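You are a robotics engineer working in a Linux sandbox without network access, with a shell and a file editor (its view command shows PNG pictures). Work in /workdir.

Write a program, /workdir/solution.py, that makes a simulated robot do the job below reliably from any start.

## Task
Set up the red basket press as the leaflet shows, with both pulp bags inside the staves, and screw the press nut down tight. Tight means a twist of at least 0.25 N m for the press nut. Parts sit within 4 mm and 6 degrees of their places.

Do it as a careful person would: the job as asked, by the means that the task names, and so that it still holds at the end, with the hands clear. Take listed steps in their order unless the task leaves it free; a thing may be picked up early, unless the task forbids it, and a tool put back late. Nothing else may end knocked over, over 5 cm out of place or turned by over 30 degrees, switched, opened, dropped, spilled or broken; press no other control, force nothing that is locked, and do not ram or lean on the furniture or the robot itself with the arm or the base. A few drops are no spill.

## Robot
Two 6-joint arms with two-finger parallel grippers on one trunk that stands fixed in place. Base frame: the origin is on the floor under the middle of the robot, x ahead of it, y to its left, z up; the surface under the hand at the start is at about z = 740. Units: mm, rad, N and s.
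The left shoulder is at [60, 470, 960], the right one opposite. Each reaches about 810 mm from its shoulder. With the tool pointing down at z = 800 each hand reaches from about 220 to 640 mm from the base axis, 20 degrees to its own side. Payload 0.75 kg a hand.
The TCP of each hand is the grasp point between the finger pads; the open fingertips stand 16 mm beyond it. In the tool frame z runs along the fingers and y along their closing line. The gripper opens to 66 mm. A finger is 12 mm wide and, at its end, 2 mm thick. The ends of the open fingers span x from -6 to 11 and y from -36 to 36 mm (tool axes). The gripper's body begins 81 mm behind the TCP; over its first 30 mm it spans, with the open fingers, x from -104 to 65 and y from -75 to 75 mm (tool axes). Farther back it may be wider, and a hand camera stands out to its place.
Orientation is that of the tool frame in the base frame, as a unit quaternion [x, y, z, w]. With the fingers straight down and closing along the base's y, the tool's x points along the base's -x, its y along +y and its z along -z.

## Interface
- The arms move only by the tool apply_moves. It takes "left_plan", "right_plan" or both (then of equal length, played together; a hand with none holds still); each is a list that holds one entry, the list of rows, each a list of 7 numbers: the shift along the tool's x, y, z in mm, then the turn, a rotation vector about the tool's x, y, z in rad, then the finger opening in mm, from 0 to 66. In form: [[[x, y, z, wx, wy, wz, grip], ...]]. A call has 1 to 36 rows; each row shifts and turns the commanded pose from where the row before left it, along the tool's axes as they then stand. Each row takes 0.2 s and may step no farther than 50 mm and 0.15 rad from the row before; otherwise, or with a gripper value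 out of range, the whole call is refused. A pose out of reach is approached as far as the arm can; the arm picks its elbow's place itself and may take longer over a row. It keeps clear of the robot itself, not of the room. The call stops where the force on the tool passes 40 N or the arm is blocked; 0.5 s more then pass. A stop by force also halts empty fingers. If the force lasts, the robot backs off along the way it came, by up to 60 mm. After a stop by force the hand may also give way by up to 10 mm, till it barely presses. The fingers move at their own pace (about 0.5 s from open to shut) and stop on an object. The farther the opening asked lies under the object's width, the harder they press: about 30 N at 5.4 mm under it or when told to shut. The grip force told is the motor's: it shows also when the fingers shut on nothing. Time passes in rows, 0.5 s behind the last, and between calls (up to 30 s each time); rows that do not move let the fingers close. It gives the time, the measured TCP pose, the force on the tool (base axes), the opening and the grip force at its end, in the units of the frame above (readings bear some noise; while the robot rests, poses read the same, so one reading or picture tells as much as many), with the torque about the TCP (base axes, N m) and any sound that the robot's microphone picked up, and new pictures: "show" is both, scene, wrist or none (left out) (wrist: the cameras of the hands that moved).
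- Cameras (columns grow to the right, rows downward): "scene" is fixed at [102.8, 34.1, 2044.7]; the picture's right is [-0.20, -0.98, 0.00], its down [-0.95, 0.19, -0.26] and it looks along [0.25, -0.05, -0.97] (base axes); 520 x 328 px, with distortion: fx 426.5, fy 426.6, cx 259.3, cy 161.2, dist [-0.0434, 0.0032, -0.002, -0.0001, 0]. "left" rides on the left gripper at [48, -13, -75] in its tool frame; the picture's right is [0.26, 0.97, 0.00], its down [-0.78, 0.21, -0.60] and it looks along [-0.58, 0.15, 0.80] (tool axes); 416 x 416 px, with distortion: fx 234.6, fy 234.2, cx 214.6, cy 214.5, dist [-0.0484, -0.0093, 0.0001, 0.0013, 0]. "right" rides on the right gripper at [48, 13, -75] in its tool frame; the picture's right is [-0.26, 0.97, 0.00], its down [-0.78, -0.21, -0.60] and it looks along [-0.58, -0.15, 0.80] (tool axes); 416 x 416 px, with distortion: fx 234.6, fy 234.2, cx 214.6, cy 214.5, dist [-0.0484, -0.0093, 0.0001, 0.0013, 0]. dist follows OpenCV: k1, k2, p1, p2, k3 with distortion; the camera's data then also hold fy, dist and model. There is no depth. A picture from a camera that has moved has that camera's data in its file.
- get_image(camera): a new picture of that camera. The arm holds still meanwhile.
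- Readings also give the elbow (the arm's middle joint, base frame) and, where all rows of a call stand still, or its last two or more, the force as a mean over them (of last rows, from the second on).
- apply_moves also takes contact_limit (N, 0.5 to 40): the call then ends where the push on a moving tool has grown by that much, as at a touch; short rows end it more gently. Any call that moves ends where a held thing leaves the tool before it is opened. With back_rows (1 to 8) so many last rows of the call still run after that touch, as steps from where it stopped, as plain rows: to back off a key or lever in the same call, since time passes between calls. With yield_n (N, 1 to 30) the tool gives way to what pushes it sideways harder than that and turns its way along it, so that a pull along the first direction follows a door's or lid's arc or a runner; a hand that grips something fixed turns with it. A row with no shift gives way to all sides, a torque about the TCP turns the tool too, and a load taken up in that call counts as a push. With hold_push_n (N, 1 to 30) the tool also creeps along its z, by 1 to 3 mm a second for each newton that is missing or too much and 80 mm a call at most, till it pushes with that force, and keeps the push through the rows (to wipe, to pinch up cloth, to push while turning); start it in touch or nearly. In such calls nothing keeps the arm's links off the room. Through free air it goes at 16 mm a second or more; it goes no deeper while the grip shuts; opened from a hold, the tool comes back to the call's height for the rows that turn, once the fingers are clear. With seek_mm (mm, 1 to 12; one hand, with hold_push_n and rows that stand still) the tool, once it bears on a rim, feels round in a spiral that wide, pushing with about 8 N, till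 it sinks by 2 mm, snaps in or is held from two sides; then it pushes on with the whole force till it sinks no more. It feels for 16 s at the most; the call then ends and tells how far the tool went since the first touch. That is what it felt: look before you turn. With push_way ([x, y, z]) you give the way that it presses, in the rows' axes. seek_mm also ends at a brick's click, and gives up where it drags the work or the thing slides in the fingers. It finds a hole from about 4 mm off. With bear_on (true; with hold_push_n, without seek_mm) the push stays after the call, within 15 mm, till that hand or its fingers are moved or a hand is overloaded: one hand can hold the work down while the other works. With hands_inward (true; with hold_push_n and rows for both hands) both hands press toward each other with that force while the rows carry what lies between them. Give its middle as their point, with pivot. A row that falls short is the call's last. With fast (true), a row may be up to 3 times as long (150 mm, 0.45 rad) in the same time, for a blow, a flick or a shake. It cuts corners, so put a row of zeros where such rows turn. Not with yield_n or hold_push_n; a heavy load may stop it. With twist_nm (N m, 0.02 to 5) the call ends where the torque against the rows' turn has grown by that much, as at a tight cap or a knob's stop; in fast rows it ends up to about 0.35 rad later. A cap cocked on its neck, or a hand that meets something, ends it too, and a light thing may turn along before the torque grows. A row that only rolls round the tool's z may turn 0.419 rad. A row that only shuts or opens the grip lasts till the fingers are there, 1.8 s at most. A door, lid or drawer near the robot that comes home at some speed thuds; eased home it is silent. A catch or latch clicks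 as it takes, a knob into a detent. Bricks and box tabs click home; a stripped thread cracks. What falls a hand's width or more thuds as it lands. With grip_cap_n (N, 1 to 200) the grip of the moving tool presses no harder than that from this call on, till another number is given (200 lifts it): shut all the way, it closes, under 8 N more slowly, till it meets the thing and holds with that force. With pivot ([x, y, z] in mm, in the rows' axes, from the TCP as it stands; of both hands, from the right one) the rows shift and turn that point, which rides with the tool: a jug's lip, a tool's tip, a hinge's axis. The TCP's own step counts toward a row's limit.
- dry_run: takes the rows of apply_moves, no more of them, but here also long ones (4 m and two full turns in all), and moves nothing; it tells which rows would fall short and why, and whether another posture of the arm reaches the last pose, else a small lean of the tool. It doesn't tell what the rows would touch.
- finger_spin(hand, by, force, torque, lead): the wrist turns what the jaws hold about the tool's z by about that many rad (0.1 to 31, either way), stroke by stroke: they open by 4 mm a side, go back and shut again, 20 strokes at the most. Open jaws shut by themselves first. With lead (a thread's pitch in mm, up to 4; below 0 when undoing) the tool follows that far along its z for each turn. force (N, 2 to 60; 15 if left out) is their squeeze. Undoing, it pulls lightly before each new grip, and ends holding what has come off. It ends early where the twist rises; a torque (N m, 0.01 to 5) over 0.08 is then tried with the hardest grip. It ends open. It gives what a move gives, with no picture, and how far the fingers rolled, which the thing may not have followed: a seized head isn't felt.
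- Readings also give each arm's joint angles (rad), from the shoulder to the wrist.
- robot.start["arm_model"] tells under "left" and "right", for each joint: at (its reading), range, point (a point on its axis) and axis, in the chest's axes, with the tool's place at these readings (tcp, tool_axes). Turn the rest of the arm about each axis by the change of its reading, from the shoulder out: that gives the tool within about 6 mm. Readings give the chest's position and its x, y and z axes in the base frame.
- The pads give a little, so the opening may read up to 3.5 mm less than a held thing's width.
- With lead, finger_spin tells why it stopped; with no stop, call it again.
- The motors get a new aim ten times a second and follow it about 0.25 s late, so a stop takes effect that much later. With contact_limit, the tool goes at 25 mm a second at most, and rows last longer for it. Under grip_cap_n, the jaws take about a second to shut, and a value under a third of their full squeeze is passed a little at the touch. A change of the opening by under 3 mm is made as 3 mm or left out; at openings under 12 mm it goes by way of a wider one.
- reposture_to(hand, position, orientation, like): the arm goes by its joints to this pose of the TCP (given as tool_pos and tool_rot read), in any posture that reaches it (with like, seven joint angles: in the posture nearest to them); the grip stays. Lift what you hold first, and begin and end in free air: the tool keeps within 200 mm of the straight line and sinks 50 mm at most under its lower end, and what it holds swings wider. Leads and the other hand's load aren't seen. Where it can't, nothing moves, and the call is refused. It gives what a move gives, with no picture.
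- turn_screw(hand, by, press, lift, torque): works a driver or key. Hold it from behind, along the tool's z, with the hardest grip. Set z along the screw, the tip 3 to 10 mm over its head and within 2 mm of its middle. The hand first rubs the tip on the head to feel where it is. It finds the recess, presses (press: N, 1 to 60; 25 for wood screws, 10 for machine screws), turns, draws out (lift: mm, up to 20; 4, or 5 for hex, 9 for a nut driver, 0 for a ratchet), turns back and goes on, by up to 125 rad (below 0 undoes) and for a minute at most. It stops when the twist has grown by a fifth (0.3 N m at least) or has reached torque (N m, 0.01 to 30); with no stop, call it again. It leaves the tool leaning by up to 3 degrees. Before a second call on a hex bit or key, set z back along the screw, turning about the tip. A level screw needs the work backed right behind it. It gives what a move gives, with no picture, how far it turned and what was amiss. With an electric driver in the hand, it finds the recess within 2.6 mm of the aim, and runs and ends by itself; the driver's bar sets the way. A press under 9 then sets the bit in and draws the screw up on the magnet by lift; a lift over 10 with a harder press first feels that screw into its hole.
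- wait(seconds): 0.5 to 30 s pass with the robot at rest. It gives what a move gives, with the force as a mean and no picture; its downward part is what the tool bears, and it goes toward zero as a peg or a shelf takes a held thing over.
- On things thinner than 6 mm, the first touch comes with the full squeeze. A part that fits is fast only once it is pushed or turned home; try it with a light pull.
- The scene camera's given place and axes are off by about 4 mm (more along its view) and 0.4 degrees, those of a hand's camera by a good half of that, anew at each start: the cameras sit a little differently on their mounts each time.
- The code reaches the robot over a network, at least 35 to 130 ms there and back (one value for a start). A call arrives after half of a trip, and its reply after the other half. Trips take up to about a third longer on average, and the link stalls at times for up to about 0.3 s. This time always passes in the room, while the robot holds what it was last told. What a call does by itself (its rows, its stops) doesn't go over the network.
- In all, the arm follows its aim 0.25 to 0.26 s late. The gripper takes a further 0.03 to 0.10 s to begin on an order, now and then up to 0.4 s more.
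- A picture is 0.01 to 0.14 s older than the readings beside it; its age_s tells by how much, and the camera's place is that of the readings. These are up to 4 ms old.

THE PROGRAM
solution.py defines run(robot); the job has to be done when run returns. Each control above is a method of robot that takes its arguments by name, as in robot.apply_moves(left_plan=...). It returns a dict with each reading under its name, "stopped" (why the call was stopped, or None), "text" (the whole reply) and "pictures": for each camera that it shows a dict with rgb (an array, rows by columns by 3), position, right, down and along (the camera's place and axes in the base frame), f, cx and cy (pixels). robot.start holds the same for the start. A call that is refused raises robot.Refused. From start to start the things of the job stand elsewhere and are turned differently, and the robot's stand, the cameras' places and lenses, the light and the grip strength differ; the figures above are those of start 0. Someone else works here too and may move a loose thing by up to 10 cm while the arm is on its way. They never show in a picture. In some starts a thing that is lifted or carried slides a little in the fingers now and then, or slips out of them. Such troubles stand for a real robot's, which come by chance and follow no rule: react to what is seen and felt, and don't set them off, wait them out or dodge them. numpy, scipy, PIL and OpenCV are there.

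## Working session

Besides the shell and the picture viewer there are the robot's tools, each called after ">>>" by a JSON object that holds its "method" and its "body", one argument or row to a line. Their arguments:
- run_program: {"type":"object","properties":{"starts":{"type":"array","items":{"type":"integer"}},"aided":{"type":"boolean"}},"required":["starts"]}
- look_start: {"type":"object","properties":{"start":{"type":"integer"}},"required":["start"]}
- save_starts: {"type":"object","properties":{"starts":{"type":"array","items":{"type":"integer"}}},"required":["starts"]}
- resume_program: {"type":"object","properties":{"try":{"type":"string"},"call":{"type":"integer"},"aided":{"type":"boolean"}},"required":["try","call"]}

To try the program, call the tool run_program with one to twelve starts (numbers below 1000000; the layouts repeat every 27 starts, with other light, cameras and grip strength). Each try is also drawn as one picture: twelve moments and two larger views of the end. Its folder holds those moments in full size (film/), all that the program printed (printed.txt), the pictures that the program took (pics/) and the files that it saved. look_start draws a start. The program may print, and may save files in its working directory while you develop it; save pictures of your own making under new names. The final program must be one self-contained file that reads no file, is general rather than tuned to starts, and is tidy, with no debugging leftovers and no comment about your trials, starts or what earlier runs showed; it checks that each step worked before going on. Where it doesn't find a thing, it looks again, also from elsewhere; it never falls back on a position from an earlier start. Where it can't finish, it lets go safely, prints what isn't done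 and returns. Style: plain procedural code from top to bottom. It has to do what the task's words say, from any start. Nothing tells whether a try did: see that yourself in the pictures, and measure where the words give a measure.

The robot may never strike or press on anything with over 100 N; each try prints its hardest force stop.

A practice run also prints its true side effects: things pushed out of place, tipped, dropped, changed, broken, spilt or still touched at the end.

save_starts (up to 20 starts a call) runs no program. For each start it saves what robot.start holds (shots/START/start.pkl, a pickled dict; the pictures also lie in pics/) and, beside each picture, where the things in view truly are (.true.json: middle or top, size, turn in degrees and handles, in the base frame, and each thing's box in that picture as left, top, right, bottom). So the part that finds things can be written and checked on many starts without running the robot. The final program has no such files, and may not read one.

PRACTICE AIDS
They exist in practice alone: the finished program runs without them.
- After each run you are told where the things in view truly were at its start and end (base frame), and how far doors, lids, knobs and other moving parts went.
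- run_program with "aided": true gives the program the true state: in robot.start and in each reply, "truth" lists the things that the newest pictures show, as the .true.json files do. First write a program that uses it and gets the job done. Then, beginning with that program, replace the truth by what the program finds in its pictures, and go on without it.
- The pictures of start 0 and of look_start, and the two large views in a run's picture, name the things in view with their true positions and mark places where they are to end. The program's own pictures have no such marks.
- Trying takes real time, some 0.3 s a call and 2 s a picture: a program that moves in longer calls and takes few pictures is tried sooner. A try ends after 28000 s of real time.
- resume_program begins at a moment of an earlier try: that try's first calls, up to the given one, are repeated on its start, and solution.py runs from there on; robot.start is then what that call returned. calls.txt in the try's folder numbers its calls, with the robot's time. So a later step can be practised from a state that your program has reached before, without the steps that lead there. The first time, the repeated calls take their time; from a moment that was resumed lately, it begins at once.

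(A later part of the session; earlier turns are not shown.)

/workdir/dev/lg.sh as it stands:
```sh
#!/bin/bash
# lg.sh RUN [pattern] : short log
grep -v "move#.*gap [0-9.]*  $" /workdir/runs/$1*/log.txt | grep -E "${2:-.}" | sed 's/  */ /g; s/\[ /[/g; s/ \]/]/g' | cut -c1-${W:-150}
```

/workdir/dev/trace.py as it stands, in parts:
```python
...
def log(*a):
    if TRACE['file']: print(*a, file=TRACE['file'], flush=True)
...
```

>>> {"method": "run_program", "body": {
  "starts": [0,3,14]
}}

```text
start 0: the program ran to its end; ended at 1520 s after 789 calls; force stops 0; side effects: none; picture: runs/031_start0/film.png
truly, at the start (base frame, mm): oak stave middle [411.0, 277.0, 803.0], turned -94.0 degrees; oak stave middle [407.0, 227.0, 803.0], turned -94.0 degrees; oak stave middle [404.0, 177.0, 803.0], turned -94.0 degrees; oak stave middle [477.0, 272.0, 803.0], turned -94.0 degrees; oak stave middle [473.0, 222.0, 803.0], turned -94.0 degrees; oak stave middle [470.0, 172.0, 803.0], turned -94.0 degrees; oak stave middle [543.0, 267.0, 803.0], turned -94.0 degrees; oak stave middle [539.0, 217.0, 803.0], turned -94.0 degrees; oak stave middle [535.0, 168.0, 803.0], turned -94.0 degrees; oak stave middle [608.0, 263.0, 803.0], turned -94.0 degrees; oak stave middle [605.0, 213.0, 803.0], turned -94.0 degrees; oak stave middle [601.0, 163.0, 803.0], turned -94.0 degrees; pulp bag middle [466.0, 80.0, 775.0], turned -166.0 degrees; pulp bag middle [310.0, -55.0, 775.0], turned -52.0 degrees; iron hoop middle [559.0, -224.0, 751.0], turned 7.0 degrees; pressing plate middle [393.0, -203.0, 765.0], turned 99.0 degrees
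truly, at the end (base frame, mm): oak stave middle [526.0, -50.0, 825.0], turned -90.0 degrees; oak stave middle [442.0, -2.0, 825.0], turned -150.0 degrees; oak stave middle [421.0, -22.0, 825.0], turned -120.0 degrees; oak stave middle [519.0, -22.0, 825.0], turned -60.0 degrees; oak stave middle [519.0, -78.0, 825.0], turned -120.0 degrees; oak stave middle [414.0, -50.0, 825.0], turned -90.0 degrees; oak stave middle [498.0, -2.0, 825.0], turned -30.0 degrees; oak stave middle [498.0, -99.0, 825.0], turned -150.0 degrees; oak stave middle [421.0, -78.0, 825.0], turned -60.0 degrees; oak stave middle [470.0, 6.0, 825.0], turned 0.0 degrees; oak stave middle [470.0, -106.0, 825.0], turned -180.0 degrees; oak stave middle [442.0, -98.0, 825.0], turned 150.0 degrees; pulp bag middle [445.0, -47.0, 805.0], turned 91.0 degrees; pulp bag middle [496.0, -48.0, 805.0], turned -89.0 degrees; iron hoop middle [559.0, -224.0, 751.0], turned 7.0 degrees; pressing plate middle [393.0, -203.0, 765.0], turned 99.0 degrees
gave up: the stave 9 does not sit in its place
stave 12 of 12 5 mishaps

start 3: the program ran to its end; ended at 1116 s after 555 calls; force stops 3, the hardest at 54 N; side effects: bp stave2 is still touched; bp stave2 does not stay where it was left; picture: runs/031_start3/film.png
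truly, at the start (base frame, mm): oak stave middle [452.0, 268.0, 803.0], turned -67.0 degrees; oak stave middle [471.0, 221.0, 803.0], turned -67.0 degrees; oak stave middle [491.0, 175.0, 803.0], turned -67.0 degrees; oak stave middle [513.0, 293.0, 803.0], turned -67.0 degrees; oak stave middle [532.0, 247.0, 803.0], turned -67.0 degrees; oak stave middle [552.0, 201.0, 803.0], turned -67.0 degrees; oak stave middle [574.0, 319.0, 803.0], turned -67.0 degrees; oak stave middle [593.0, 272.0, 803.0], turned -67.0 degrees; oak stave middle [613.0, 226.0, 803.0], turned -67.0 degrees; oak stave middle [635.0, 344.0, 803.0], turned -67.0 degrees; oak stave middle [654.0, 298.0, 803.0], turned -67.0 degrees; oak stave middle [673.0, 252.0, 803.0], turned -67.0 degrees; pulp bag middle [323.0, 114.0, 775.0], turned 168.0 degrees; pulp bag middle [334.0, -87.0, 775.0], turned -55.0 degrees; iron hoop middle [503.0, -186.0, 751.0], turned 76.0 degrees; pressing plate middle [342.0, -212.0, 765.0], turned -98.0 degrees
truly, at the end (base frame, mm): oak stave middle [498.0, 49.0, 825.0], turned 150.0 degrees; oak stave middle [470.0, -56.0, 825.0], turned 180.0 degrees; oak stave middle [398.0, -1.0, 876.0], turned -90.0 degrees; oak stave middle [526.0, 0.0, 825.0], turned -90.0 degrees; oak stave middle [442.0, 49.0, 825.0], turned 30.0 degrees; oak stave middle [421.0, -28.0, 825.0], turned -60.0 degrees; oak stave middle [498.0, -49.0, 825.0], turned -150.0 degrees; oak stave middle [470.0, 56.0, 825.0], turned 0.0 degrees; oak stave middle [442.0, -48.0, 825.0], turned -30.0 degrees; oak stave middle [518.0, -28.0, 825.0], turned -120.0 degrees; oak stave middle [519.0, 28.0, 825.0], turned -61.0 degrees; oak stave middle [421.0, 28.0, 825.0], turned -120.0 degrees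; pulp bag middle [444.0, 2.0, 805.0], turned 91.0 degrees; pulp bag middle [496.0, 2.0, 805.0], turned -89.0 degrees; iron hoop middle [503.0, -186.0, 751.0], turned 76.0 degrees; pressing plate middle [342.0, -212.0, 765.0], turned -98.0 degrees
gave up: the stave 0 is not in the hand as it was
stave 12 of 12 10 mishaps

start 14: the program ran to its end; ended at 1249 s after 616 calls; force stops 1, the hardest at 46 N; side effects: bp stave2 is still touched; picture: runs/031_start14/film.png
truly, at the start (base frame, mm): oak stave middle [352.0, 110.0, 803.0], turned -81.0 degrees; oak stave middle [360.0, 60.0, 803.0], turned -81.0 degrees; oak stave middle [369.0, 11.0, 803.0], turned -81.0 degrees; oak stave middle [418.0, 120.0, 803.0], turned -81.0 degrees; oak stave middle [426.0, 71.0, 803.0], turned -81.0 degrees; oak stave middle [434.0, 22.0, 803.0], turned -81.0 degrees; oak stave middle [483.0, 131.0, 803.0], turned -81.0 degrees; oak stave middle [491.0, 82.0, 803.0], turned -81.0 degrees; oak stave middle [499.0, 32.0, 803.0], turned -81.0 degrees; oak stave middle [548.0, 142.0, 803.0], turned -81.0 degrees; oak stave middle [556.0, 93.0, 803.0], turned -81.0 degrees; oak stave middle [564.0, 43.0, 803.0], turned -81.0 degrees; pulp bag middle [288.0, 136.0, 775.0], turned -99.0 degrees; pulp bag middle [310.0, -162.0, 775.0], turned 58.0 degrees; iron hoop middle [531.0, -321.0, 751.0], turned -158.0 degrees; pressing plate middle [336.0, -376.0, 765.0], turned -141.0 degrees
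truly, at the end (base frame, mm): oak stave middle [470.0, -94.0, 825.0], turned 180.0 degrees; oak stave middle [442.0, -199.0, 825.0], turned 150.0 degrees; oak stave middle [414.0, -150.0, 856.0], turned 90.0 degrees; oak stave middle [470.0, -206.0, 825.0], turned 180.0 degrees; oak stave middle [422.0, -122.0, 825.0], turned -120.0 degrees; oak stave middle [526.0, -150.0, 825.0], turned -90.0 degrees; oak stave middle [498.0, -199.0, 825.0], turned -150.0 degrees; oak stave middle [442.0, -102.0, 825.0], turned -150.0 degrees; oak stave middle [518.0, -122.0, 825.0], turned -60.0 degrees; oak stave middle [518.0, -178.0, 825.0], turned -120.0 degrees; oak stave middle [422.0, -178.0, 825.0], turned 120.0 degrees; pulp bag middle [495.0, -151.0, 805.0], turned -89.0 degrees; pulp bag middle [445.0, -149.0, 805.0], turned 89.0 degrees; iron hoop middle [531.0, -321.0, 751.0], turned -158.0 degrees; pressing plate middle [336.0, -376.0, 765.0], turned -141.0 degrees; pressing block middle [459.0, -517.0, 752.0], turned -67.0 degrees
gave up: the stave 0 is not in the hand as it was
stave 12 of 12 7 mishaps
```

```bash
cd /workdir; for s in 0 3 14; do echo "#### $s"; W=130 dev/lg.sh 031_start$s 'STEP|MISHAP|STOP|END|find' | awk '/^STEP/{last=$0; next} {if(last) print last; last=""; print}' | tail -n +11; done
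```

```text
#### 0
STEP stave 12 of 12
MISHAP #601 the stave 9 does not sit in its place
MISHAP #619 the stave 9 is not in the hand as it was
MISHAP #641 the stave 9 does not sit in its place
MISHAP #758 the stave 9 does not sit in its place
MISHAP #789 the stave 9 does not sit in its place
END calls 789 real 1823 cpu 146
#### 3
STEP the near pulp bag
 move#76 left 5 lag [-27.9 54.9 26. -7.3 -60.8 18.8] at [446.7 9.3 862.5] F [-1.6 1.6 0.7] gap 36.6 STOP stopped in row 5 (left ha
MISHAP #76 the left arm was stopped (stopped in row 5 (left hand): the force on the tool passed its limit at 41 N (the readings ar
 move#81 left 6 lag [20.8 68.9 -49. 14.2 -42.5 -6.5] at [425. 8.2 892.5] F [-4.5 4.2 4.4] gap 36.6 STOP stopped in row 3 (left han
MISHAP #81 the left arm was stopped (stopped in row 3 (left hand): the force on the tool passed its limit at 48 N (the readings ar
 move#86 left 4 lag [19.8 70.8 -50.6 -8.8 -22.3 23.2] at [429.7 9.3 892.9] F [-2.3 3.1 2.5] gap 36.6 STOP stopped in row 3 (left h
MISHAP #86 the left arm was stopped (stopped in row 3 (left hand): the force on the tool passed its limit at 54 N (the readings ar
STEP stave 4 of 12
MISHAP #249 the stave 10 is not in the hand as it was
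STEP stave 9 of 12
MISHAP #409 the stave 1 does not sit in its place
STEP stave 12 of 12
MISHAP #539 the stave 0 is not in the hand as it was
MISHAP #543 the stave 0 is not in the hand as it was
MISHAP #547 the stave 0 is not in the hand as it was
MISHAP #551 the stave 0 is not in the hand as it was
MISHAP #555 the stave 0 is not in the hand as it was
END calls 555 real 1272 cpu 93
#### 14
STEP the near pulp bag
 move#63 right 6 lag [-35.5 51.9 -50.2 -1.6 -37. 3.7] at [420.3 -158.7 883.1] F [-2.9 -0.5 1.3] gap 36.5 STOP stopped in row 5 (ri
MISHAP #63 the right arm was stopped (stopped in row 5 (right hand): the force on the tool passed its limit at 46 N (the readings 
STEP stave 5 of 12
MISHAP #265 the stave 10 is not in the hand as it was
STEP stave 12 of 12
MISHAP #551 the stave 0 is not in the hand as it was
MISHAP #579 the stave 0 is not in the hand as it was
MISHAP #591 the stave 0 is not in the hand as it was
MISHAP #604 the stave 0 is not in the hand as it was
MISHAP #616 the stave 0 is not in the hand as it was
END calls 616 real 1434 cpu 107
```

```bash
cd /workdir; sed -n '/STEP the near/,/STEP stave 1 /p' runs/031_start14/log.txt | sed 's/  */ /g; s/\[ /[/g; s/ \]/]/g' | grep -v -E 'socket|rack' | cut -c1-190 | head -60
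```

```text
STEP the near pulp bag
PLAN #52 bag 1 right pick cost 7.0 t15 z60 w35
 travel right 2 [0.88 0.2 2.14 0.03 0.56 -0.25]
 move#53 right 11 lag [-1.9 -5.6 0.7 18.3 7.6 -16.6] at [303.6 -173.7 843.9] F [1.4 1.6 -0.9] gap 49.8 
 picture #54 ['right']
 fit right base n=243 sh=0.27 m=0.79 s=0.6 [0.38 -0.38 -0.25 -0.01 0.01 -0.08] sw -0.00 
 fit right bag 1 n=157 sh=0.59 m=0.66 s=3.1 [0.06 -1.15 -0.34 0.05 -0.02 -1.01] sw -0.29 
 move#55 right 7 lag [-5.6 11.7 5.8 14.7 -8.7 -22.6] at [301.3 -171.7 835.6] F [0.5 -0.9 1.] gap 49.8 
 settle right 0 [3.34 0.38 0.35]
 move#56 right 7 lag [-7.8 15.7 3.3 19.9 -1.4 -35.6] at [305. -170.6 837.1] F [0.2 0.2 0.7] gap 49.8 
 settle right 1 [-0.38 -0.82 -1.16]
 move#57 right 6 lag [-8.8 14. 0.3 13.1 3.6 -19.5] at [303.7 -171.2 806.9] F [-0.1 -0.6 1.2] gap 49.8 
 move#58 right 2 lag [-9.1 12.6 -0.4 12.6 5.5 -17.7] at [303.5 -171.2 806.3] F [0. -1. 4.9] gap 36.8 {'grip_cap_n': 15} 
 shut right bag 1 36.8 35.85716361854023 [-0.65 -0.87 -0.97 0. 0. 0.01] 13.0
 move#59 right 5 lag [-2.4 -16.1 -3.3 1.8 -3.3 -9.8] at [304.4 -171.4 840.9] F [0.5 0.6 -4.2] gap 36.8 
 picture #60 ['right']
 fit right base n=124 sh=0.14 m=0.77 s=0.1 [0.13 0.02 0.08 0.03 -0.02 -0.01] sw 0.01 
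 fit right bag 1 n=173 sh=0.55 m=0.66 s=4.0 [-0.28 1.25 1.49 0.58 0.2 -1.3] sw 0.20 
 fit right bag 1 n=169 sh=0.53 m=0.66 s=1.1 [-0.37 1.79 1.79 0.77 0.33 -1.58] sw 0.15 
PLAN #60 bag 1 right held cost 7.3 t16 z58 w36
 travel right 2 [0.61 0.44 1.59 0.22 0.99 -1.15]
 move#61 right 10 lag [-17.7 18.5 -20.2 -5.9 -7.2 4.8] at [421.6 -158.6 883.6] F [-10.7 -6.8 2.9] gap 36.5 
 picture #62 ['right']
 fit right base n=300 sh=0.33 m=0.70 s=0.3 [0.44 0. 0.35 0.03 -0.05 -0.01] sw 0.03 
 fit right bag 1 n=164 sh=0.52 m=0.63 s=1.0 [-0.05 0.49 0.11 0.32 0.16 -0.37] sw 0.09 
 fit right bag 1 n=165 sh=0.52 m=0.63 s=0.4 [-0.26 1.02 0.89 0.36 0.6 -0.85] sw 0.02 
 move#63 right 6 lag [-35.5 51.9 -50.2 -1.6 -37. 3.7] at [420.3 -158.7 883.1] F [-2.9 -0.5 1.3] gap 36.5 STOP stopped in row 5 (right hand): the force on the tool passed its limit at 46 N (t
MISHAP #63 the right arm was stopped (stopped in row 5 (right hand): the force on the tool passed its limit at 46 N (the readings are from after the stop); the commanded pose is now the meas
CHECKPOINT mishap 63
 move#64 right 2 lag [1. 1.3 -3.6 -4.1 5.1 3.8] at [420.3 -158.6 882.9] F [-2.4 -1.2 1.6] gap 36.5 
 move#65 right 8 lag [-0.8 -19.6 -11.7 -2.3 6. 7.2] at [419.6 -158.3 918.7] F [0.4 0.4 -2.6] gap 36.5 
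PLAN #65 bag 1 right held cost 8.4 t16 z57 w36
 travel right 2 [0.61 0.44 1.59 0.23 1. -1.17]
 move#66 right 7 lag [0.9 21.4 -18.5 -2.3 1.2 -9.7] at [430.6 -164.3 885.5] F [-2.8 -2.4 -1.] gap 36.5 
 picture #67 ['right']
 fit right base n=334 sh=0.37 m=0.69 s=0.3 [-0.07 0.31 0.04 0.05 0.04 0.] sw 0.01 
 fit right bag 1 n=162 sh=0.51 m=0.65 s=1.5 [-0.19 0.5 0.17 0.28 0.33 -0.45] sw 0.06 
 fit right bag 1 n=169 sh=0.54 m=0.64 s=0.3 [-0.49 0.38 0.4 0.2 0.69 -0.67] sw 0.06 
 move#68 right 4 lag [-0.3 13.1 -7.8 3.7 1.3 -12.3] at [447.4 -163.6 877.1] F [-5.5 -5.5 0.9] gap 36.5 
 move#69 right 7 lag [8.2 12.6 5.1 0.7 4.5 2.8] at [447.7 -164. 870.6] F [-1.6 -2.7 1.7] gap 36.5 
 settle right 0 [-1.76 1.56 0.85]
 move#70 right 7 lag [12.3 10.2 12.8 5.4 -5.9 -2.3] at [447.7 -164.2 868.2] F [-2.5 -4.9 5.9] gap 36.5 
 settle right 0 [-1.38 2.3 -0.51]
 move#71 right 7 lag [14.2 7.9 9.2 9.5 3.7 -6.] at [447.6 -163.6 865.4] F [1.2 -3.7 2.8] gap 36.5 
 settle right 1 [-1.85 1.65 2.06]
 picture #72 ['right']
 fit right base n=364 sh=0.40 m=0.71 s=0.8 [0.24 0.07 0.09 -0.02 -0.06 0.11] sw 0.03 
 fit right bag 1 n=147 sh=0.47 m=0.67 s=1.0 [-0.09 -0.15 0.43 -0.04 0.31 -0.13] sw 0.01 
 fit right bag 1 n=145 sh=0.46 m=0.69 s=0.1 [-0.19 -0.04 0.6 -0.01 0.46 -0.25] sw 0.00 
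== sighted [-1.8 1.6 30.3 0.1 0.5 -0.6] sd [0.31 0.46 0.5 0.25 0.27 0.29]
 move#73 right 7 lag [19. 13.5 6.4 6.3 6.1 -1.8] at [447.8 -163.8 866.4] F [-0.3 -6.6 5.1] gap 36.5 
 settle right 0 [-1.69 1.14 -2.28]
 move#74 right 7 lag [22.3 11.2 8.8 11.9 3.7 -5.5] at [447.8 -164.4 863.6] F [0.2 -4.7 4.1] gap 36.5 
 settle right 1 [-1.46 2.38 0.75]
 move#75 right 7 lag [25.9 8.6 20.7 12.2 -13. -7.5] at [448. -163.8 865.9] F [-2.2 -7.9 5.5] gap 36.5 
 settle right 2 [-1.15 1.68 -1.46]
 move#76 right 7 lag [31.2 7.9 16.4 2.5 -6.9 2.8] at [447.8 -163.8 863.7] F [-1.5 -6.5 5.3] gap 36.5 
 settle right 3 [-1.22 1. 0.53]
== poised [-1.2 1. 28.5 -0.4 -0.1 -0.1] sd [0.51 0.57 0.59 0.26 0.28 0.3]
 move#77 right 4 lag [30. 9.3 11.5 3. 1.1 4.6] at [447.7 -163.6 855.7] F [0. -5.8 3.] gap 36.5 
```

```bash
cd /workdir; sed -n '/STEP stave 12/,$p' runs/031_start14/log.txt | sed 's/  */ /g; s/\[ /[/g; s/ \]/]/g' | grep -v -E 'socket|rack|move#|settle| base ' | cut -c1-150 | head -60;  sed -n '/STEP stave 12/,$p' runs/031_start0/log.txt | sed 's/  */ /g; s/\[ /[/g; s/ \]/]/g' | grep -v -E 'socket|rack|move#|settle| base ' | cut -c1-150 | head -48
```

```text
STEP stave 12 of 12
PLAN #519 stave 0 right pick cost 0.8 t10 z95 w10
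 travel right 2 [0.98 0.79 0.92 0.07 1.32 -0.81]
 picture #521 ['right']
 fit right stave 0 n=84 sh=0.49 m=0.63 s=1.4 [-0.19 0.11 0.04 0.01 0.11 -0.21] sw -0.18 
 shut right stave 0 8.8 10.0 [1.35 -0.05 0.39 0. 0. 0.01] 33.2
PLAN #526 stave 0 right held cost 0.0 t10 z96 w8
 travel right 2 [0.82 0.51 1.31 -0.18 1.46 2.38]
 picture #528 ['right']
 fit right stave 0 n=90 sh=0.36 m=0.57 s=0.8 [0.17 0.35 -0.23 -0.28 0.13 -0.03] sw -0.01 
 fit right stave 0 n=79 sh=0.31 m=0.59 s=0.3 [0.2 0.5 -0.74 -0.49 0.13 0.6] sw -0.03 
 picture #532 ['right']
 fit right stave 0 n=69 sh=0.28 m=0.53 s=0.5 [0.34 0.46 -0.39 -0.03 -0.15 -0.02] sw -0.08 NO
 fit right stave 0 n=76 sh=0.26 m=0.52 s=14.1 [2.88 9.84 13.63 3.08 -1.02 1.2] sw -0.01 NO
== sighted [1.5 -0.7 30.7 0.1 0. 0.1] sd [0.33 0.62 0.91 0.34 0.19 0.69]
 picture #534 ['left']
 fit left stave 0 n=55 sh=0.16 m=0.57 s=0.5 [-0.29 0.8 0.5 0.23 0.18 -0.01] sw -0.06 
 fit left stave 0 n=89 sh=0.26 m=0.23 s=3.3 [-2.38 -8.24 -0.15 -8.36 1.8 0.46] sw 0.01 NO
== sighted [1.8 0.4 30.1 0.4 0.1 0.3] sd [0.89 0.9 0.88 0.45 0.53 0.87]
 picture #536 ['left']
 fit left stave 0 n=65 sh=0.30 m=0.53 s=1.6 [-0.5 0.04 0.27 0.34 0.3 -0.04] sw -0.14 NO
== poised [0.1 -1.7 29.6 -0.3 0.1 0.3] sd [0.96 0.95 0.89 0.45 0.53 0.88]
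== pushed [-0.2 -1.3 25.3 -0.3 0.4 0.3] sd [0.99 0.98 0.9 0.45 0.53 0.88]
== stirred [-0.6 -1.3 25.3 -0.2 0.6 0.2] sd [0.99 0.99 0.9 0.45 0.53 0.88]
== pushed [-0.7 -1.3 25.3 -0.2 0.6 0.2] sd [1. 0.99 0.9 0.45 0.53 0.88]
== stirred [-1.5 -1.5 25.1 -0.4 0.8 0.2] sd [1.01 1.01 0.9 0.45 0.53 0.88]
 picture #547 ['right']
 fit right stave 0 n=71 sh=0.28 m=0.50 s=0.4 [0.52 -0.75 -0.29 -0.48 -0.32 -0.11] sw -0.06 NO
 fit right stave 0 n=83 sh=0.32 m=0.33 s=17.7 [9.25 19.93 7.9 4.45 -6.24 0.77] sw -0.06 NO
== sighted [-0.1 -0.7 31.3 0.2 -0.1 0.3] sd [0.89 0.93 0.9 0.45 0.52 0.88]
 picture #549 ['left']
 fit left stave 0 n=43 sh=0.17 m=0.28 s=6.1 [0.19 -5.79 1.18 -2.35 -0.06 -0.03] sw 0.05 NO
 fit left stave 0 n=39 sh=0.15 m=0.16 s=0.9 [-0.72 -9.08 0.89 -3.45 0.43 0.22] sw 0.01 NO
== sighted [0.3 -0.1 30.5 0.3 -0.1 0.3] sd [0.9 0.93 0.9 0.45 0.53 0.88]
 picture #551 ['left']
 fit left stave 0 n=81 sh=0.23 m=0.54 s=0.1 [-0.14 -0.63 -0.05 -0.45 0.08 -0.03] sw -0.03 NO
 fit left stave 0 n=90 sh=0.26 m=0.54 s=0.2 [-0.84 -0.44 1.68 -0.33 0.49 0.01] sw 0.01 NO
MISHAP #551 the stave 0 is not in the hand as it was
CHECKPOINT mishap 551
PLAN #553 stave 0 right held cost 0.3 t10 z96 w8
 travel right 2 [0.82 0.52 1.3 -0.18 1.46 2.38]
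 picture #555 ['right']
 fit right stave 0 n=85 sh=0.33 m=0.59 s=0.4 [0.14 -0.55 -0.45 -0.44 -0.03 0.32] sw 0.00 
 fit right stave 0 n=100 sh=0.40 m=0.57 s=0.1 [0.09 -0.52 -0.63 -0.49 0.02 0.14] sw 0.05 
 picture #559 ['right']
 fit right stave 0 n=61 sh=0.24 m=0.38 s=3.6 [1.03 -1.8 -0.99 -0.9 -0.57 -0.42] sw -0.17 NO
 fit right stave 0 n=77 sh=0.29 m=0.37 s=20.9 [5.7 16.99 10.15 4.15 -4.69 6.18] sw 0.06 NO
== sighted [-0.2 1. 31.8 0. 0.1 -0.1] sd [0.32 0.6 0.81 0.32 0.19 0.76]
 picture #561 ['left']
 fit left stave 0 n=61 sh=0.22 m=0.30 s=1.9 [-0.34 1.47 -0.43 1.25 0.06 0.1] sw -0.18 NO
 fit left stave 0 n=32 sh=0.11 m=0.34 s=11.7 [-0.18 -21.55 0.28 -4.46 -0.08 -0.57] sw -0.01 NO
== sighted [0.4 1. 31.1 0. -0.1 -0.2] sd [0.33 0.61 0.81 0.32 0.19 0.76]
 picture #563 ['left']
 fit left stave 0 n=63 sh=0.20 m=0.57 s=1.4 [-0.64 1.25 1.06 0.58 0.31 -0.01] sw -0.10 
 fit left stave 0 n=61 sh=0.19 m=0.60 s=0.6 [-4.22 0.95 0.35 0.35 2.52 -0.09] sw 0.00 
== poised [0.7 0.1 29.1 0.1 -0. -0.2] sd [3.67 0.9 2.11 0.55 2.24 3.43]
== pushed [0.3 0.2 25. 0. 0. -0.2] sd [3.68 0.92 2.12 0.55 2.24 3.43]
== stirred [-0.4 0.2 25. 0.1 0.3 -0.2] sd [3.68 0.93 2.12 0.56 2.24 3.43]
== pushed [-0.8 -0. 24.9 -0. 0.4 -0.2] sd [3.68 0.94 2.12 0.56 2.24 3.43]
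== stirred [-0.6 -0.6 24.8 -0.2 0.4 -0.2] sd [3.68 0.94 2.12 0.56 2.24 3.43]
STEP stave 12 of 12
PLAN #488 stave 9 left pick cost 9.1 t65 z55 w10 -> hand-over t25 z100 w10
 travel left 1 [-0.22 1.02 0.86 -1.18 1.34 1.85]
 picture #490 ['left']
 fit left stave 9 n=76 sh=0.20 m=0.59 s=0.4 [-0.45 0.11 0.33 -0.06 0.12 -0.01] sw -0.02 
 shut left stave 9 9.0 10.0 [-4.47 0.88 -2.18 -0. 0. 0.01] 29.9
PLAN #497 stave 9 left held cost 4.9 t65 z50 w9 -> hand-over t20 z100 w10
 travel left 1 [-0.75 0.5 1.45 -0.99 1.23 1.86]
 travel right 2 [1.13 0.13 1.52 -0.11 0.92 0.22]
 picture #500 ['right']
 fit right stave 9 n=60 sh=0.33 m=0.70 s=1.6 [0.29 -2.27 -1.28 -1.01 -0.28 0.1] sw -0.10 
 fit right stave 9 n=68 sh=0.38 m=0.70 s=0.4 [0.13 -2.17 -1.65 -1.1 -0.23 0.91] sw -0.07 
 shut right stave 9 9.0 10.0 [0.47 0.39 -1.37 0. -0.01 -0.] 30.1
PLAN #505 stave 9 right held cost 0.1 t20 z99 w9
 travel right 2 [0.88 0.56 1.25 -0.32 1.29 1.53]
 picture #507 ['right']
 fit right stave 9 n=106 sh=0.40 m=0.58 s=1.5 [-0.23 1.39 -1.41 0.64 -0.07 0.45] sw -0.06 
 fit right stave 9 n=94 sh=0.37 m=0.58 s=0.4 [-0.03 1.49 -1.09 1.51 -0.35 -0.72] sw -0.00 
 picture #511 ['right']
 fit right stave 9 n=71 sh=0.27 m=0.55 s=2.3 [0.61 1.09 1.26 0.72 -0.54 0.04] sw 0.01 NO
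 fit right stave 9 n=71 sh=0.29 m=0.60 s=0.7 [2.67 7.21 1.83 4.17 -1.58 -0.76] sw -0.04 
== sighted [2.7 7.7 34.1 4. -1.4 -0.9] sd [0.86 2.89 1.56 1.08 0.38 1.18]
 picture #514 ['left']
 fit left stave 9 n=47 sh=0.15 m=0.28 s=0.1 [0.19 0.55 -0.15 0.16 -0.06 -0.11] sw 0.02 NO
== sighted [4.2 7.3 31.7 4.1 -1.7 -0.8] sd [0.87 2.9 1.56 1.08 0.38 1.18]
 picture #516 ['left']
 fit left stave 9 n=47 sh=0.17 m=0.35 s=2.9 [-1.13 -4.42 2. -1.42 0.46 -0.36] sw 0.10 NO
== poised [-2.1 0.1 28.8 0. -0.2 -0.] sd [1.08 2.95 1.6 1.09 0.4 1.18]
== pushed [-3.2 0.3 26.4 0.3 0. 0.1] sd [1.09 2.96 1.61 1.09 0.4 1.18]
== stirred [-2.6 0.5 25.9 0.5 0.2 0.1] sd [1.11 2.96 1.61 1.09 0.4 1.18]
== pushed [-4.4 0.8 26.1 0.5 0.7 0.2] sd [1.12 2.96 1.61 1.09 0.4 1.18]
== stirred [-4. 1. 25.8 0.5 0.7 0.1] sd [1.12 2.96 1.61 1.09 0.4 1.18]
 picture #527 ['right']
 fit right stave 9 n=71 sh=0.28 m=0.49 s=0.4 [0.02 -0.63 0.68 -0.4 -0.04 0.02] sw -0.01 NO
 fit right stave 9 n=71 sh=0.33 m=0.53 s=2.3 [4.14 2.78 0.14 1.18 -2.37 -4.78] sw -0.03 NO
== sighted [-0.1 0.1 32.6 0.3 0.1 0.5] sd [0.86 2.89 1.57 1.08 0.38 1.18]
 picture #529 ['left']
 fit left stave 9 n=46 sh=0.15 m=0.67 s=5.3 [-1.35 -5.36 -1.33 -3.34 0.77 0.3] sw -0.04 
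 fit left stave 9 n=40 sh=0.13 m=0.68 s=0.6 [-2.09 -5.69 -1.66 -3.78 1.08 0.73] sw -0.04 
== sighted [-0.9 -5.3 30.5 -3. 0.9 0.8] sd [1.01 1.66 0.57 0.96 0.56 1.18]
 picture #531 ['left']
 fit left stave 9 n=27 sh=0.11 m=0.59 s=9.6 [-2.13 -0.47 0.52 -0.14 1.05 0.29] sw -0.07 NO
== poised [-1.2 0.4 30.1 -0.2 0.4 -0.2] sd [1.14 1.73 0.67 0.96 0.57 1.19]
== pushed [-2.4 0.6 24. 0.2 0.4 0.2] sd [1.16 1.74 0.68 0.96 0.57 1.19]
== stirred [-0.5 0.5 23.7 0.3 0.2 0.2] sd [1.17 1.75 0.69 0.96 0.57 1.19]
== pushed [-1.2 0.5 23.7 0.3 0.3 0.2] sd [1.17 1.75 0.69 0.96 0.57 1.19]
== stirred [-2.6 0.8 23.3 0.6 0.7 0.] sd [1.18 1.76 0.7 0.96 0.57 1.19]
 picture #542 ['right']
```

```bash
cd /workdir; export OMP_NUM_THREADS=1 OPENBLAS_NUM_THREADS=1; python dev/ov.py 031_start14 -s 1.5 -c 3 62 72 528 532 534 536
```

```text
(no output)
```

View /workdir/tmp/m.png

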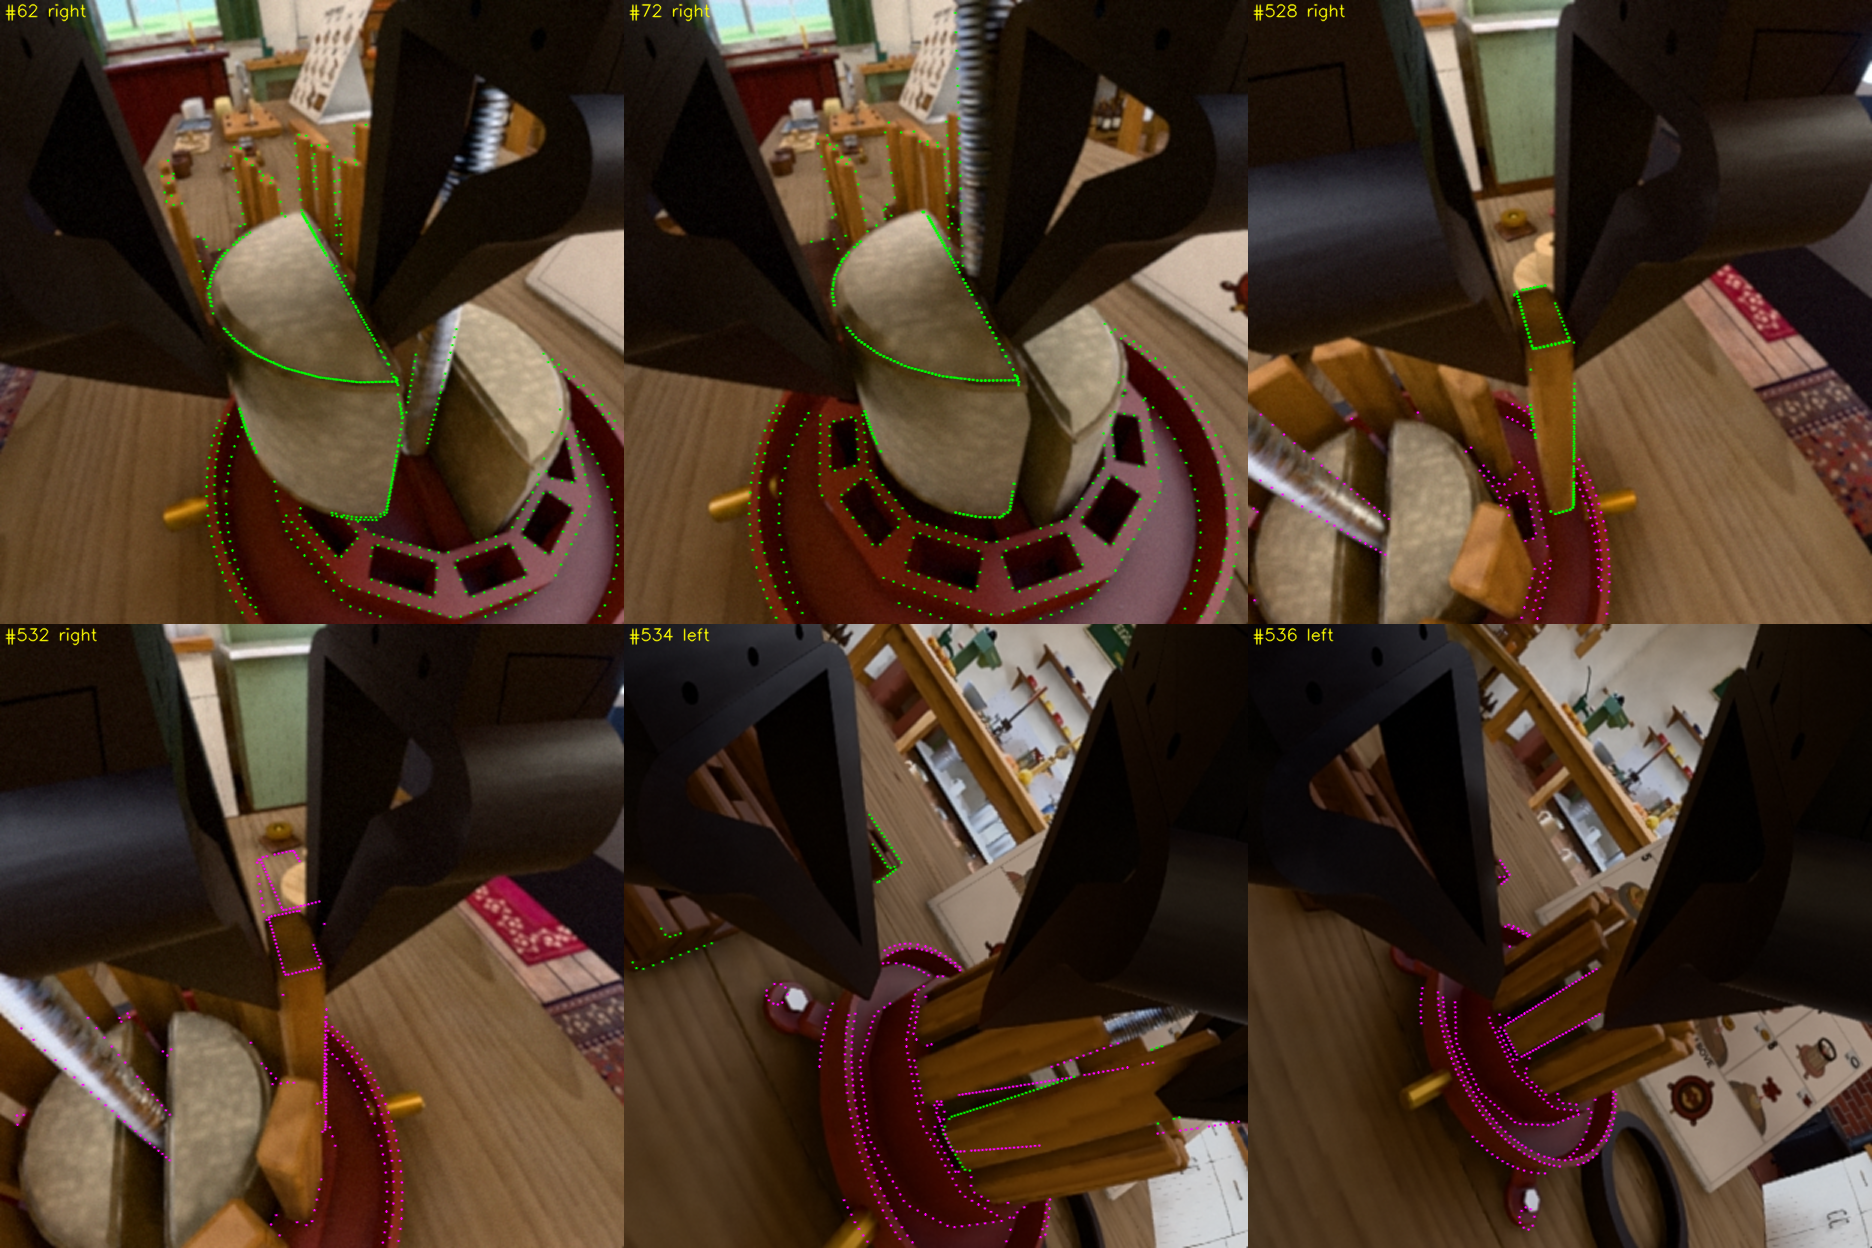

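```bash
cd /workdir; f() { sed 's/  */ /g; s/\[ /[/g; s/ \]/]/g' | cut -c1-140; }; for s in 0 3; do grep -B12 'MISHAP.*does not sit' runs/031_start$s/log.txt | grep -E 'down|seated|fit .* stave|MISHAP' | f; done; echo; for s in 0 3 14; do echo "start $s base matches near the end:"; grep 'fit .* base n' runs/031_start$s/log.txt | tail -42 | awk '{printf "%s%s/%s ", substr($2,1,1), substr($4,3), substr($6,3)}'; echo; done; for s in 0 3 14; do echo "start $s aims per stave:"; awk '/^STEP/{if(n)printf "%d ",n; n=0} /== poised/{n++} END{print n}' runs/031_start$s/log.txt; done;  for s in 3 14; do grep -B8 'MISHAP #2.* not in the hand' runs/031_start$s/log.txt | grep -v move | f; done
```

```text
== down [-1.3 1.4 5.5 -0.1 -0.4 0.1] sd [0.98 1.4 0.76 0.84 0.48 0.97]
 fit right stave 9 n=56 sh=0.31 m=0.63 s=3.4 [-0.05 -0.07 3.72 1.85 -0.58 -0.25] sw 0.16 
== seated [-0. -0. 3.7 1.8 -0.6 -0.2] sd [0.39 0.4 1.48 0.52 0.27 1.04]
MISHAP #601 the stave 9 does not sit in its place
== down [-0.7 -1.2 7.6 0. 0. 0.] sd [1.15 1.3 0.74 0.65 0.56 0.96]
 fit right stave 9 n=46 sh=0.29 m=0.60 s=1.7 [-0.01 -0.04 3.35 1.16 -0.75 0.09] sw 0.07 
== seated [-0. -0. 3.3 1.2 -0.8 0.1] sd [0.39 0.4 2.15 0.53 0.28 1.2]
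MISHAP #641 the stave 9 does not sit in its place
== down [-1.8 0.8 7.9 0.2 -0.1 -0.2] sd [1.67 1.65 1. 1.16 1.18 2.95]
 fit right stave 9 n=55 sh=0.35 m=0.63 s=3.1 [-0.01 -0.08 4.5 1.56 -0.55 0.95] sw 0.12 
== seated [-0. -0.1 4.4 1.6 -0.6 1.] sd [0.39 0.4 1.95 0.49 0.26 1.06]
MISHAP #758 the stave 9 does not sit in its place
== down [-0.3 -1.1 6.3 0.2 -0. 0.2] sd [0.82 1.02 0.71 0.47 0.31 0.65]
 fit right stave 9 n=56 sh=0.35 m=0.65 s=3.4 [-0.04 -0.06 4.65 1.77 -0.81 0.14] sw 0.08 
== seated [-0. -0. 4.6 1.8 -0.8 0.1] sd [0.39 0.4 1.65 0.47 0.26 1.1]
MISHAP #789 the stave 9 does not sit in its place
== down [0.2 1.1 9.6 0.1 -0.3 0.2] sd [0.68 0.78 0.9 0.39 0.25 0.84]
 fit right stave 1 n=72 sh=0.40 m=0.64 s=3.1 [-0.09 -0.01 3.57 1.93 -0.33 -0.96] sw 0.10 
== seated [-0.1 -0. 3.5 1.9 -0.3 -1.] sd [0.32 0.39 1.59 0.52 0.23 0.91]
MISHAP #409 the stave 1 does not sit in its place

start 0 base matches near the end:
r167/0.49 r176/0.49 r173/0.52 l272/0.52 l296/0.52 r174/0.48 r174/0.50 l356/0.54 l355/0.57 r175/0.50 r223/0.55 r158/0.50 r164/0.51 r154/0.48 l212/0.49 l294/0.51 r153/0.51 l322/0.50 l202/0.51 r135/0.52 l237/0.57 l254/0.57 r135/0.53 l331/0.53 l305/0.52 r142/0.53 l292/0.53 l377/0.58 r157/0.50 l322/0.55 l306/0.49 r157/0.50 l358/0.53 l203/0.53 r161/0.50 r256/0.55 r167/0.49 r161/0.49 r151/0.48 l306/0.61 l256/0.51 r154/0.51 
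start 3 base matches near the end:
l262/0.67 l88/0.64 l86/0.57 l72/0.64 l13/0.64 r231/0.67 r165/0.66 r161/0.69 r167/0.65 l194/0.53 r316/0.69 r141/0.63 r129/0.65 r129/0.58 r262/0.65 r140/0.60 r163/0.64 r142/0.66 r144/0.61 l173/0.49 l123/0.60 l104/0.62 l89/0.55 l144/0.41 l162/0.55 l152/0.59 r261/0.67 r233/0.71 l144/0.54 r322/0.72 r253/0.61 l140/0.56 r346/0.58 r197/0.65 l128/0.53 l101/0.48 l209/0.55 l189/0.50 l178/0.51 l187/0.52 l186/0.51 l184/0.52 
start 14 base matches near the end:
r67/0.48 r149/0.53 r131/0.49 r132/0.50 r120/0.50 r316/0.60 l170/0.58 r154/0.58 r143/0.54 r123/0.55 r112/0.50 r132/0.52 r116/0.59 r108/0.51 r106/0.59 r97/0.53 r161/0.51 r145/0.52 l279/0.47 l251/0.54 r141/0.54 l264/0.50 l348/0.59 r153/0.47 r146/0.51 l288/0.47 l263/0.48 r143/0.49 l257/0.51 l207/0.49 r153/0.48 r148/0.54 l271/0.55 l243/0.47 r154/0.47 r145/0.51 l332/0.62 l191/0.52 r145/0.48 r139/0.55 l312/0.56 l315/0.51 
start 0 aims per stave:
0
start 3 aims per stave:
0
start 14 aims per stave:
0
PLAN #247 stave 10 left held cost 0.0 t40 z95 w9
 travel left 2 [-0.67 0.68 1.17 -0.37 0.69 0.62]
 picture #249 ['left']
 fit left base n=97 sh=0.11 m=0.55 s=0.9 [-0.74 0.43 -0.28 0.08 0.04 -0.09] sw 0.08 NO
 fit left rack None
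 fit left stave 10 n=141 sh=0.36 m=0.55 s=8.4 [-2.69 -0.33 3.75 -0.5 1.72 0.01] sw -0.08 NO
 fit left stave 10 n=137 sh=0.35 m=0.54 s=1.5 [-2.67 -0.45 3.75 -1.55 1.59 -0.51] sw -0.09 NO
MISHAP #249 the stave 10 is not in the hand as it was
PLAN #263 stave 10 right held cost 0.0 t15 z95 w8
 travel right 2 [0.51 0.6 1.19 0.1 1.15 -0.62]
 picture #265 ['right']
 fit right base n=199 sh=0.22 m=0.56 s=2.5 [-0.8 -0.25 0.42 -0.03 0.01 0.13] sw -0.04 
 fit right rack n=13 sh=0.01 m=0.52 s=0.0 [0.03 0.01 0.03 0. 0. -0.01] sw -0.01 NO
 fit right stave 10 n=83 sh=0.31 m=0.53 s=1.6 [0.42 0.55 -1.22 0.39 0.05 0.12] sw -0.11 NO
 fit right stave 10 n=74 sh=0.28 m=0.50 s=2.9 [1.08 1.88 -5.44 -0. -0.03 -0.63] sw -0.13 NO
MISHAP #265 the stave 10 is not in the hand as it was
```

```bash
cd /workdir; cat > dev/st.py <<'E'
"""st.py RUN : one line per start: aims per step (letters: hand; H hand-over, T table; ! mishap)"""
import sys,glob,re
for d in sorted(glob.glob('/workdir/runs/%s*'%sys.argv[1]),key=lambda d:int(d.split('start')[-1])):
    L=open(d+'/log.txt').read(); out=[]
    for b in L.split('\nSTEP ')[1:]:
        lab=b.split('\n')[0]; hands=re.findall(r'PLAN \S+ .*?(left|right) held',b)
        k='' if 'stave' in lab else lab.split()[-1][:2]+':'
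        if 'screwing' in lab: out.append('screw:%d'%b.count('STROKE')+'!'*b.count('MISHAP')); continue
        if 'tightening' in lab: out.append('wrench:%d'%b.count('WRENCH')+'!'*b.count('MISHAP')); continue
        out.append(k+(hands[-1][0] if hands else '')+'H'*len(re.findall(r'held.*hand-over',b))+'T'*len(re.findall(r'held.*spot',b))+str(len(re.findall(r'== +poised',b)))+'!'*b.count('MISHAP'))
    print(d.split('start')[-1].rjust(3),' '.join(out),'|',*re.findall(r'GAVE UP (.{0,50})',L),'CRASH'*('Traceback' in L))
E
python dev/st.py 031; for s in 0 3 14; do grep -E '== +(poised|down)|MISHAP' runs/031_start$s/log.txt | sed 's/  */ /g; s/\[ /[/g; s/ \]/]/g; s/== //; s/ sd.*//' | awk '/^poised/{printf "p(%s %s) ", $2,$3} /^down/{printf "D(%s %s) | ", $2,$3} /MISHAP/{printf "! "}' | tr -d '['; echo; done
```

```text
  0 ba:r1 ba:rT1 rH2 l1 l2 l2 rH1 rH2 rH1 rH1 rH1 rH1 rH1 rH15!!!!! | the stave 9 does not sit in its place 
  3 ba:r1 ba:l4!!! rH2 rH1 l1 l1! l1 l1 l1 rH1 rH2! l1 l4 l0!!!!! | the stave 0 is not in the hand as it was 
 14 ba:r1 ba:r1! l2 rH1 l2 r2 rH1! rH1 r2 r1 rH2 rH1 r3 r2!!!!! | the stave 0 is not in the hand as it was 
p(-0.1 0.4) D(-0.1 0.8) | p(1.6 -1.) D(1.6 -0.5) | p(-1.3 0.2) p(-2.7 -1.7) D(-1.1 -0.4) | p(-1.6 -0.1) D(0.4 0.1) | p(-0.2 -0.1) p(-1.7 -0.4) D(-0.9 -0.) | p(-0.4 0.1) p(-0.2 -1.4) D(-0.7 -2.2) | p(0.5 1.1) D(0.4 0.2) | p(-1.4 -0.1) p(-0.9 -0.8) D(-0.3 0.4) | p(0.2 0.2) D(-0.4 0.3) | p(-0.4 -0.2) D(0.2 -0.7) | p(-0.3 -0.) D(-0.7 -2.5) | p(-0.1 0.2) D(-0. -0.2) | p(-1.8 -0.2) D(-0.1 -0.8) | p(-2.1 0.1) p(-1.2 0.4) p(3. 0.2) p(0.5 -1.4) p(-0.4 -2.6) p(-0.5 1.8) D(-1.3 1.4) | ! ! p(-0.1 -1.1) D(-0.7 -1.2) | ! p(1. -0.2) p(1.4 -1.5) p(1.4 1.5) p(-1.3 -0.7) p(0.8 -2.3) p(-2.8 2.4) p(-1.8 -0.) D(-1.8 0.8) | ! p(2.1 -0.9) D(-0.3 -1.1) | ! 
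p(-1. -1.5) D(0.2 1.2) | p(-3.2 -2.3) ! ! ! p(0. -2.1) p(1.1 -2.9) p(-2.5 -2.3) D(-2.9 -2.1) | p(-0.3 -0.8) p(1.1 -1.4) D(-0.4 -0.4) | p(-0.2 0.1) D(0. 0.3) | p(-1.7 1.7) D(-0.4 0.4) | ! p(-0.6 -1.8) D(1.2 -0.1) | p(0. 0.5) D(0.5 0.8) | p(0.2 -0.1) D(0.6 -0.8) | p(-1.3 -1.1) D(-0.3 -1.) | p(0.1 -0.4) D(0.4 1.4) | p(0.2 0.7) D(0.2 1.1) | ! p(0.3 0.3) D(-0.4 0.2) | p(-0.5 0.8) D(-1.1 0.1) | p(0.2 0.3) p(0.2 -1.4) p(-0.7 0.7) p(0.4 0.) D(0.3 0.6) | ! ! ! ! ! 
p(-0.5 -0.5) D(0.2 -0.2) | ! p(-1.2 1.) D(-1.8 0.3) | p(-2.4 -0.2) p(1.2 -1.2) D(0.1 -1.8) | p(-0.9 0.6) D(-0.6 1.3) | p(-1.3 1.5) p(0.4 -0.9) D(-0. -1.4) | p(-0.1 0.5) p(0.9 -1.1) D(0.9 -0.7) | ! p(-2.6 -2.3) D(-0.7 0.) | p(0.1 0.) D(0.4 -0.2) | p(0.4 1.4) p(2. -1.6) D(-0.5 -0.9) | p(-0.4 0.1) D(0.1 -0.6) | p(0.4 -0.1) p(-1.6 -1.8) D(-0.8 -0.3) | p(0. 0.3) D(-0.1 -0.) | p(-2.3 0.) p(-1.7 -1.4) p(-0.1 0.6) D(0.5 0.8) | p(0.1 -1.7) ! p(0.7 0.1) ! ! ! ! 
```

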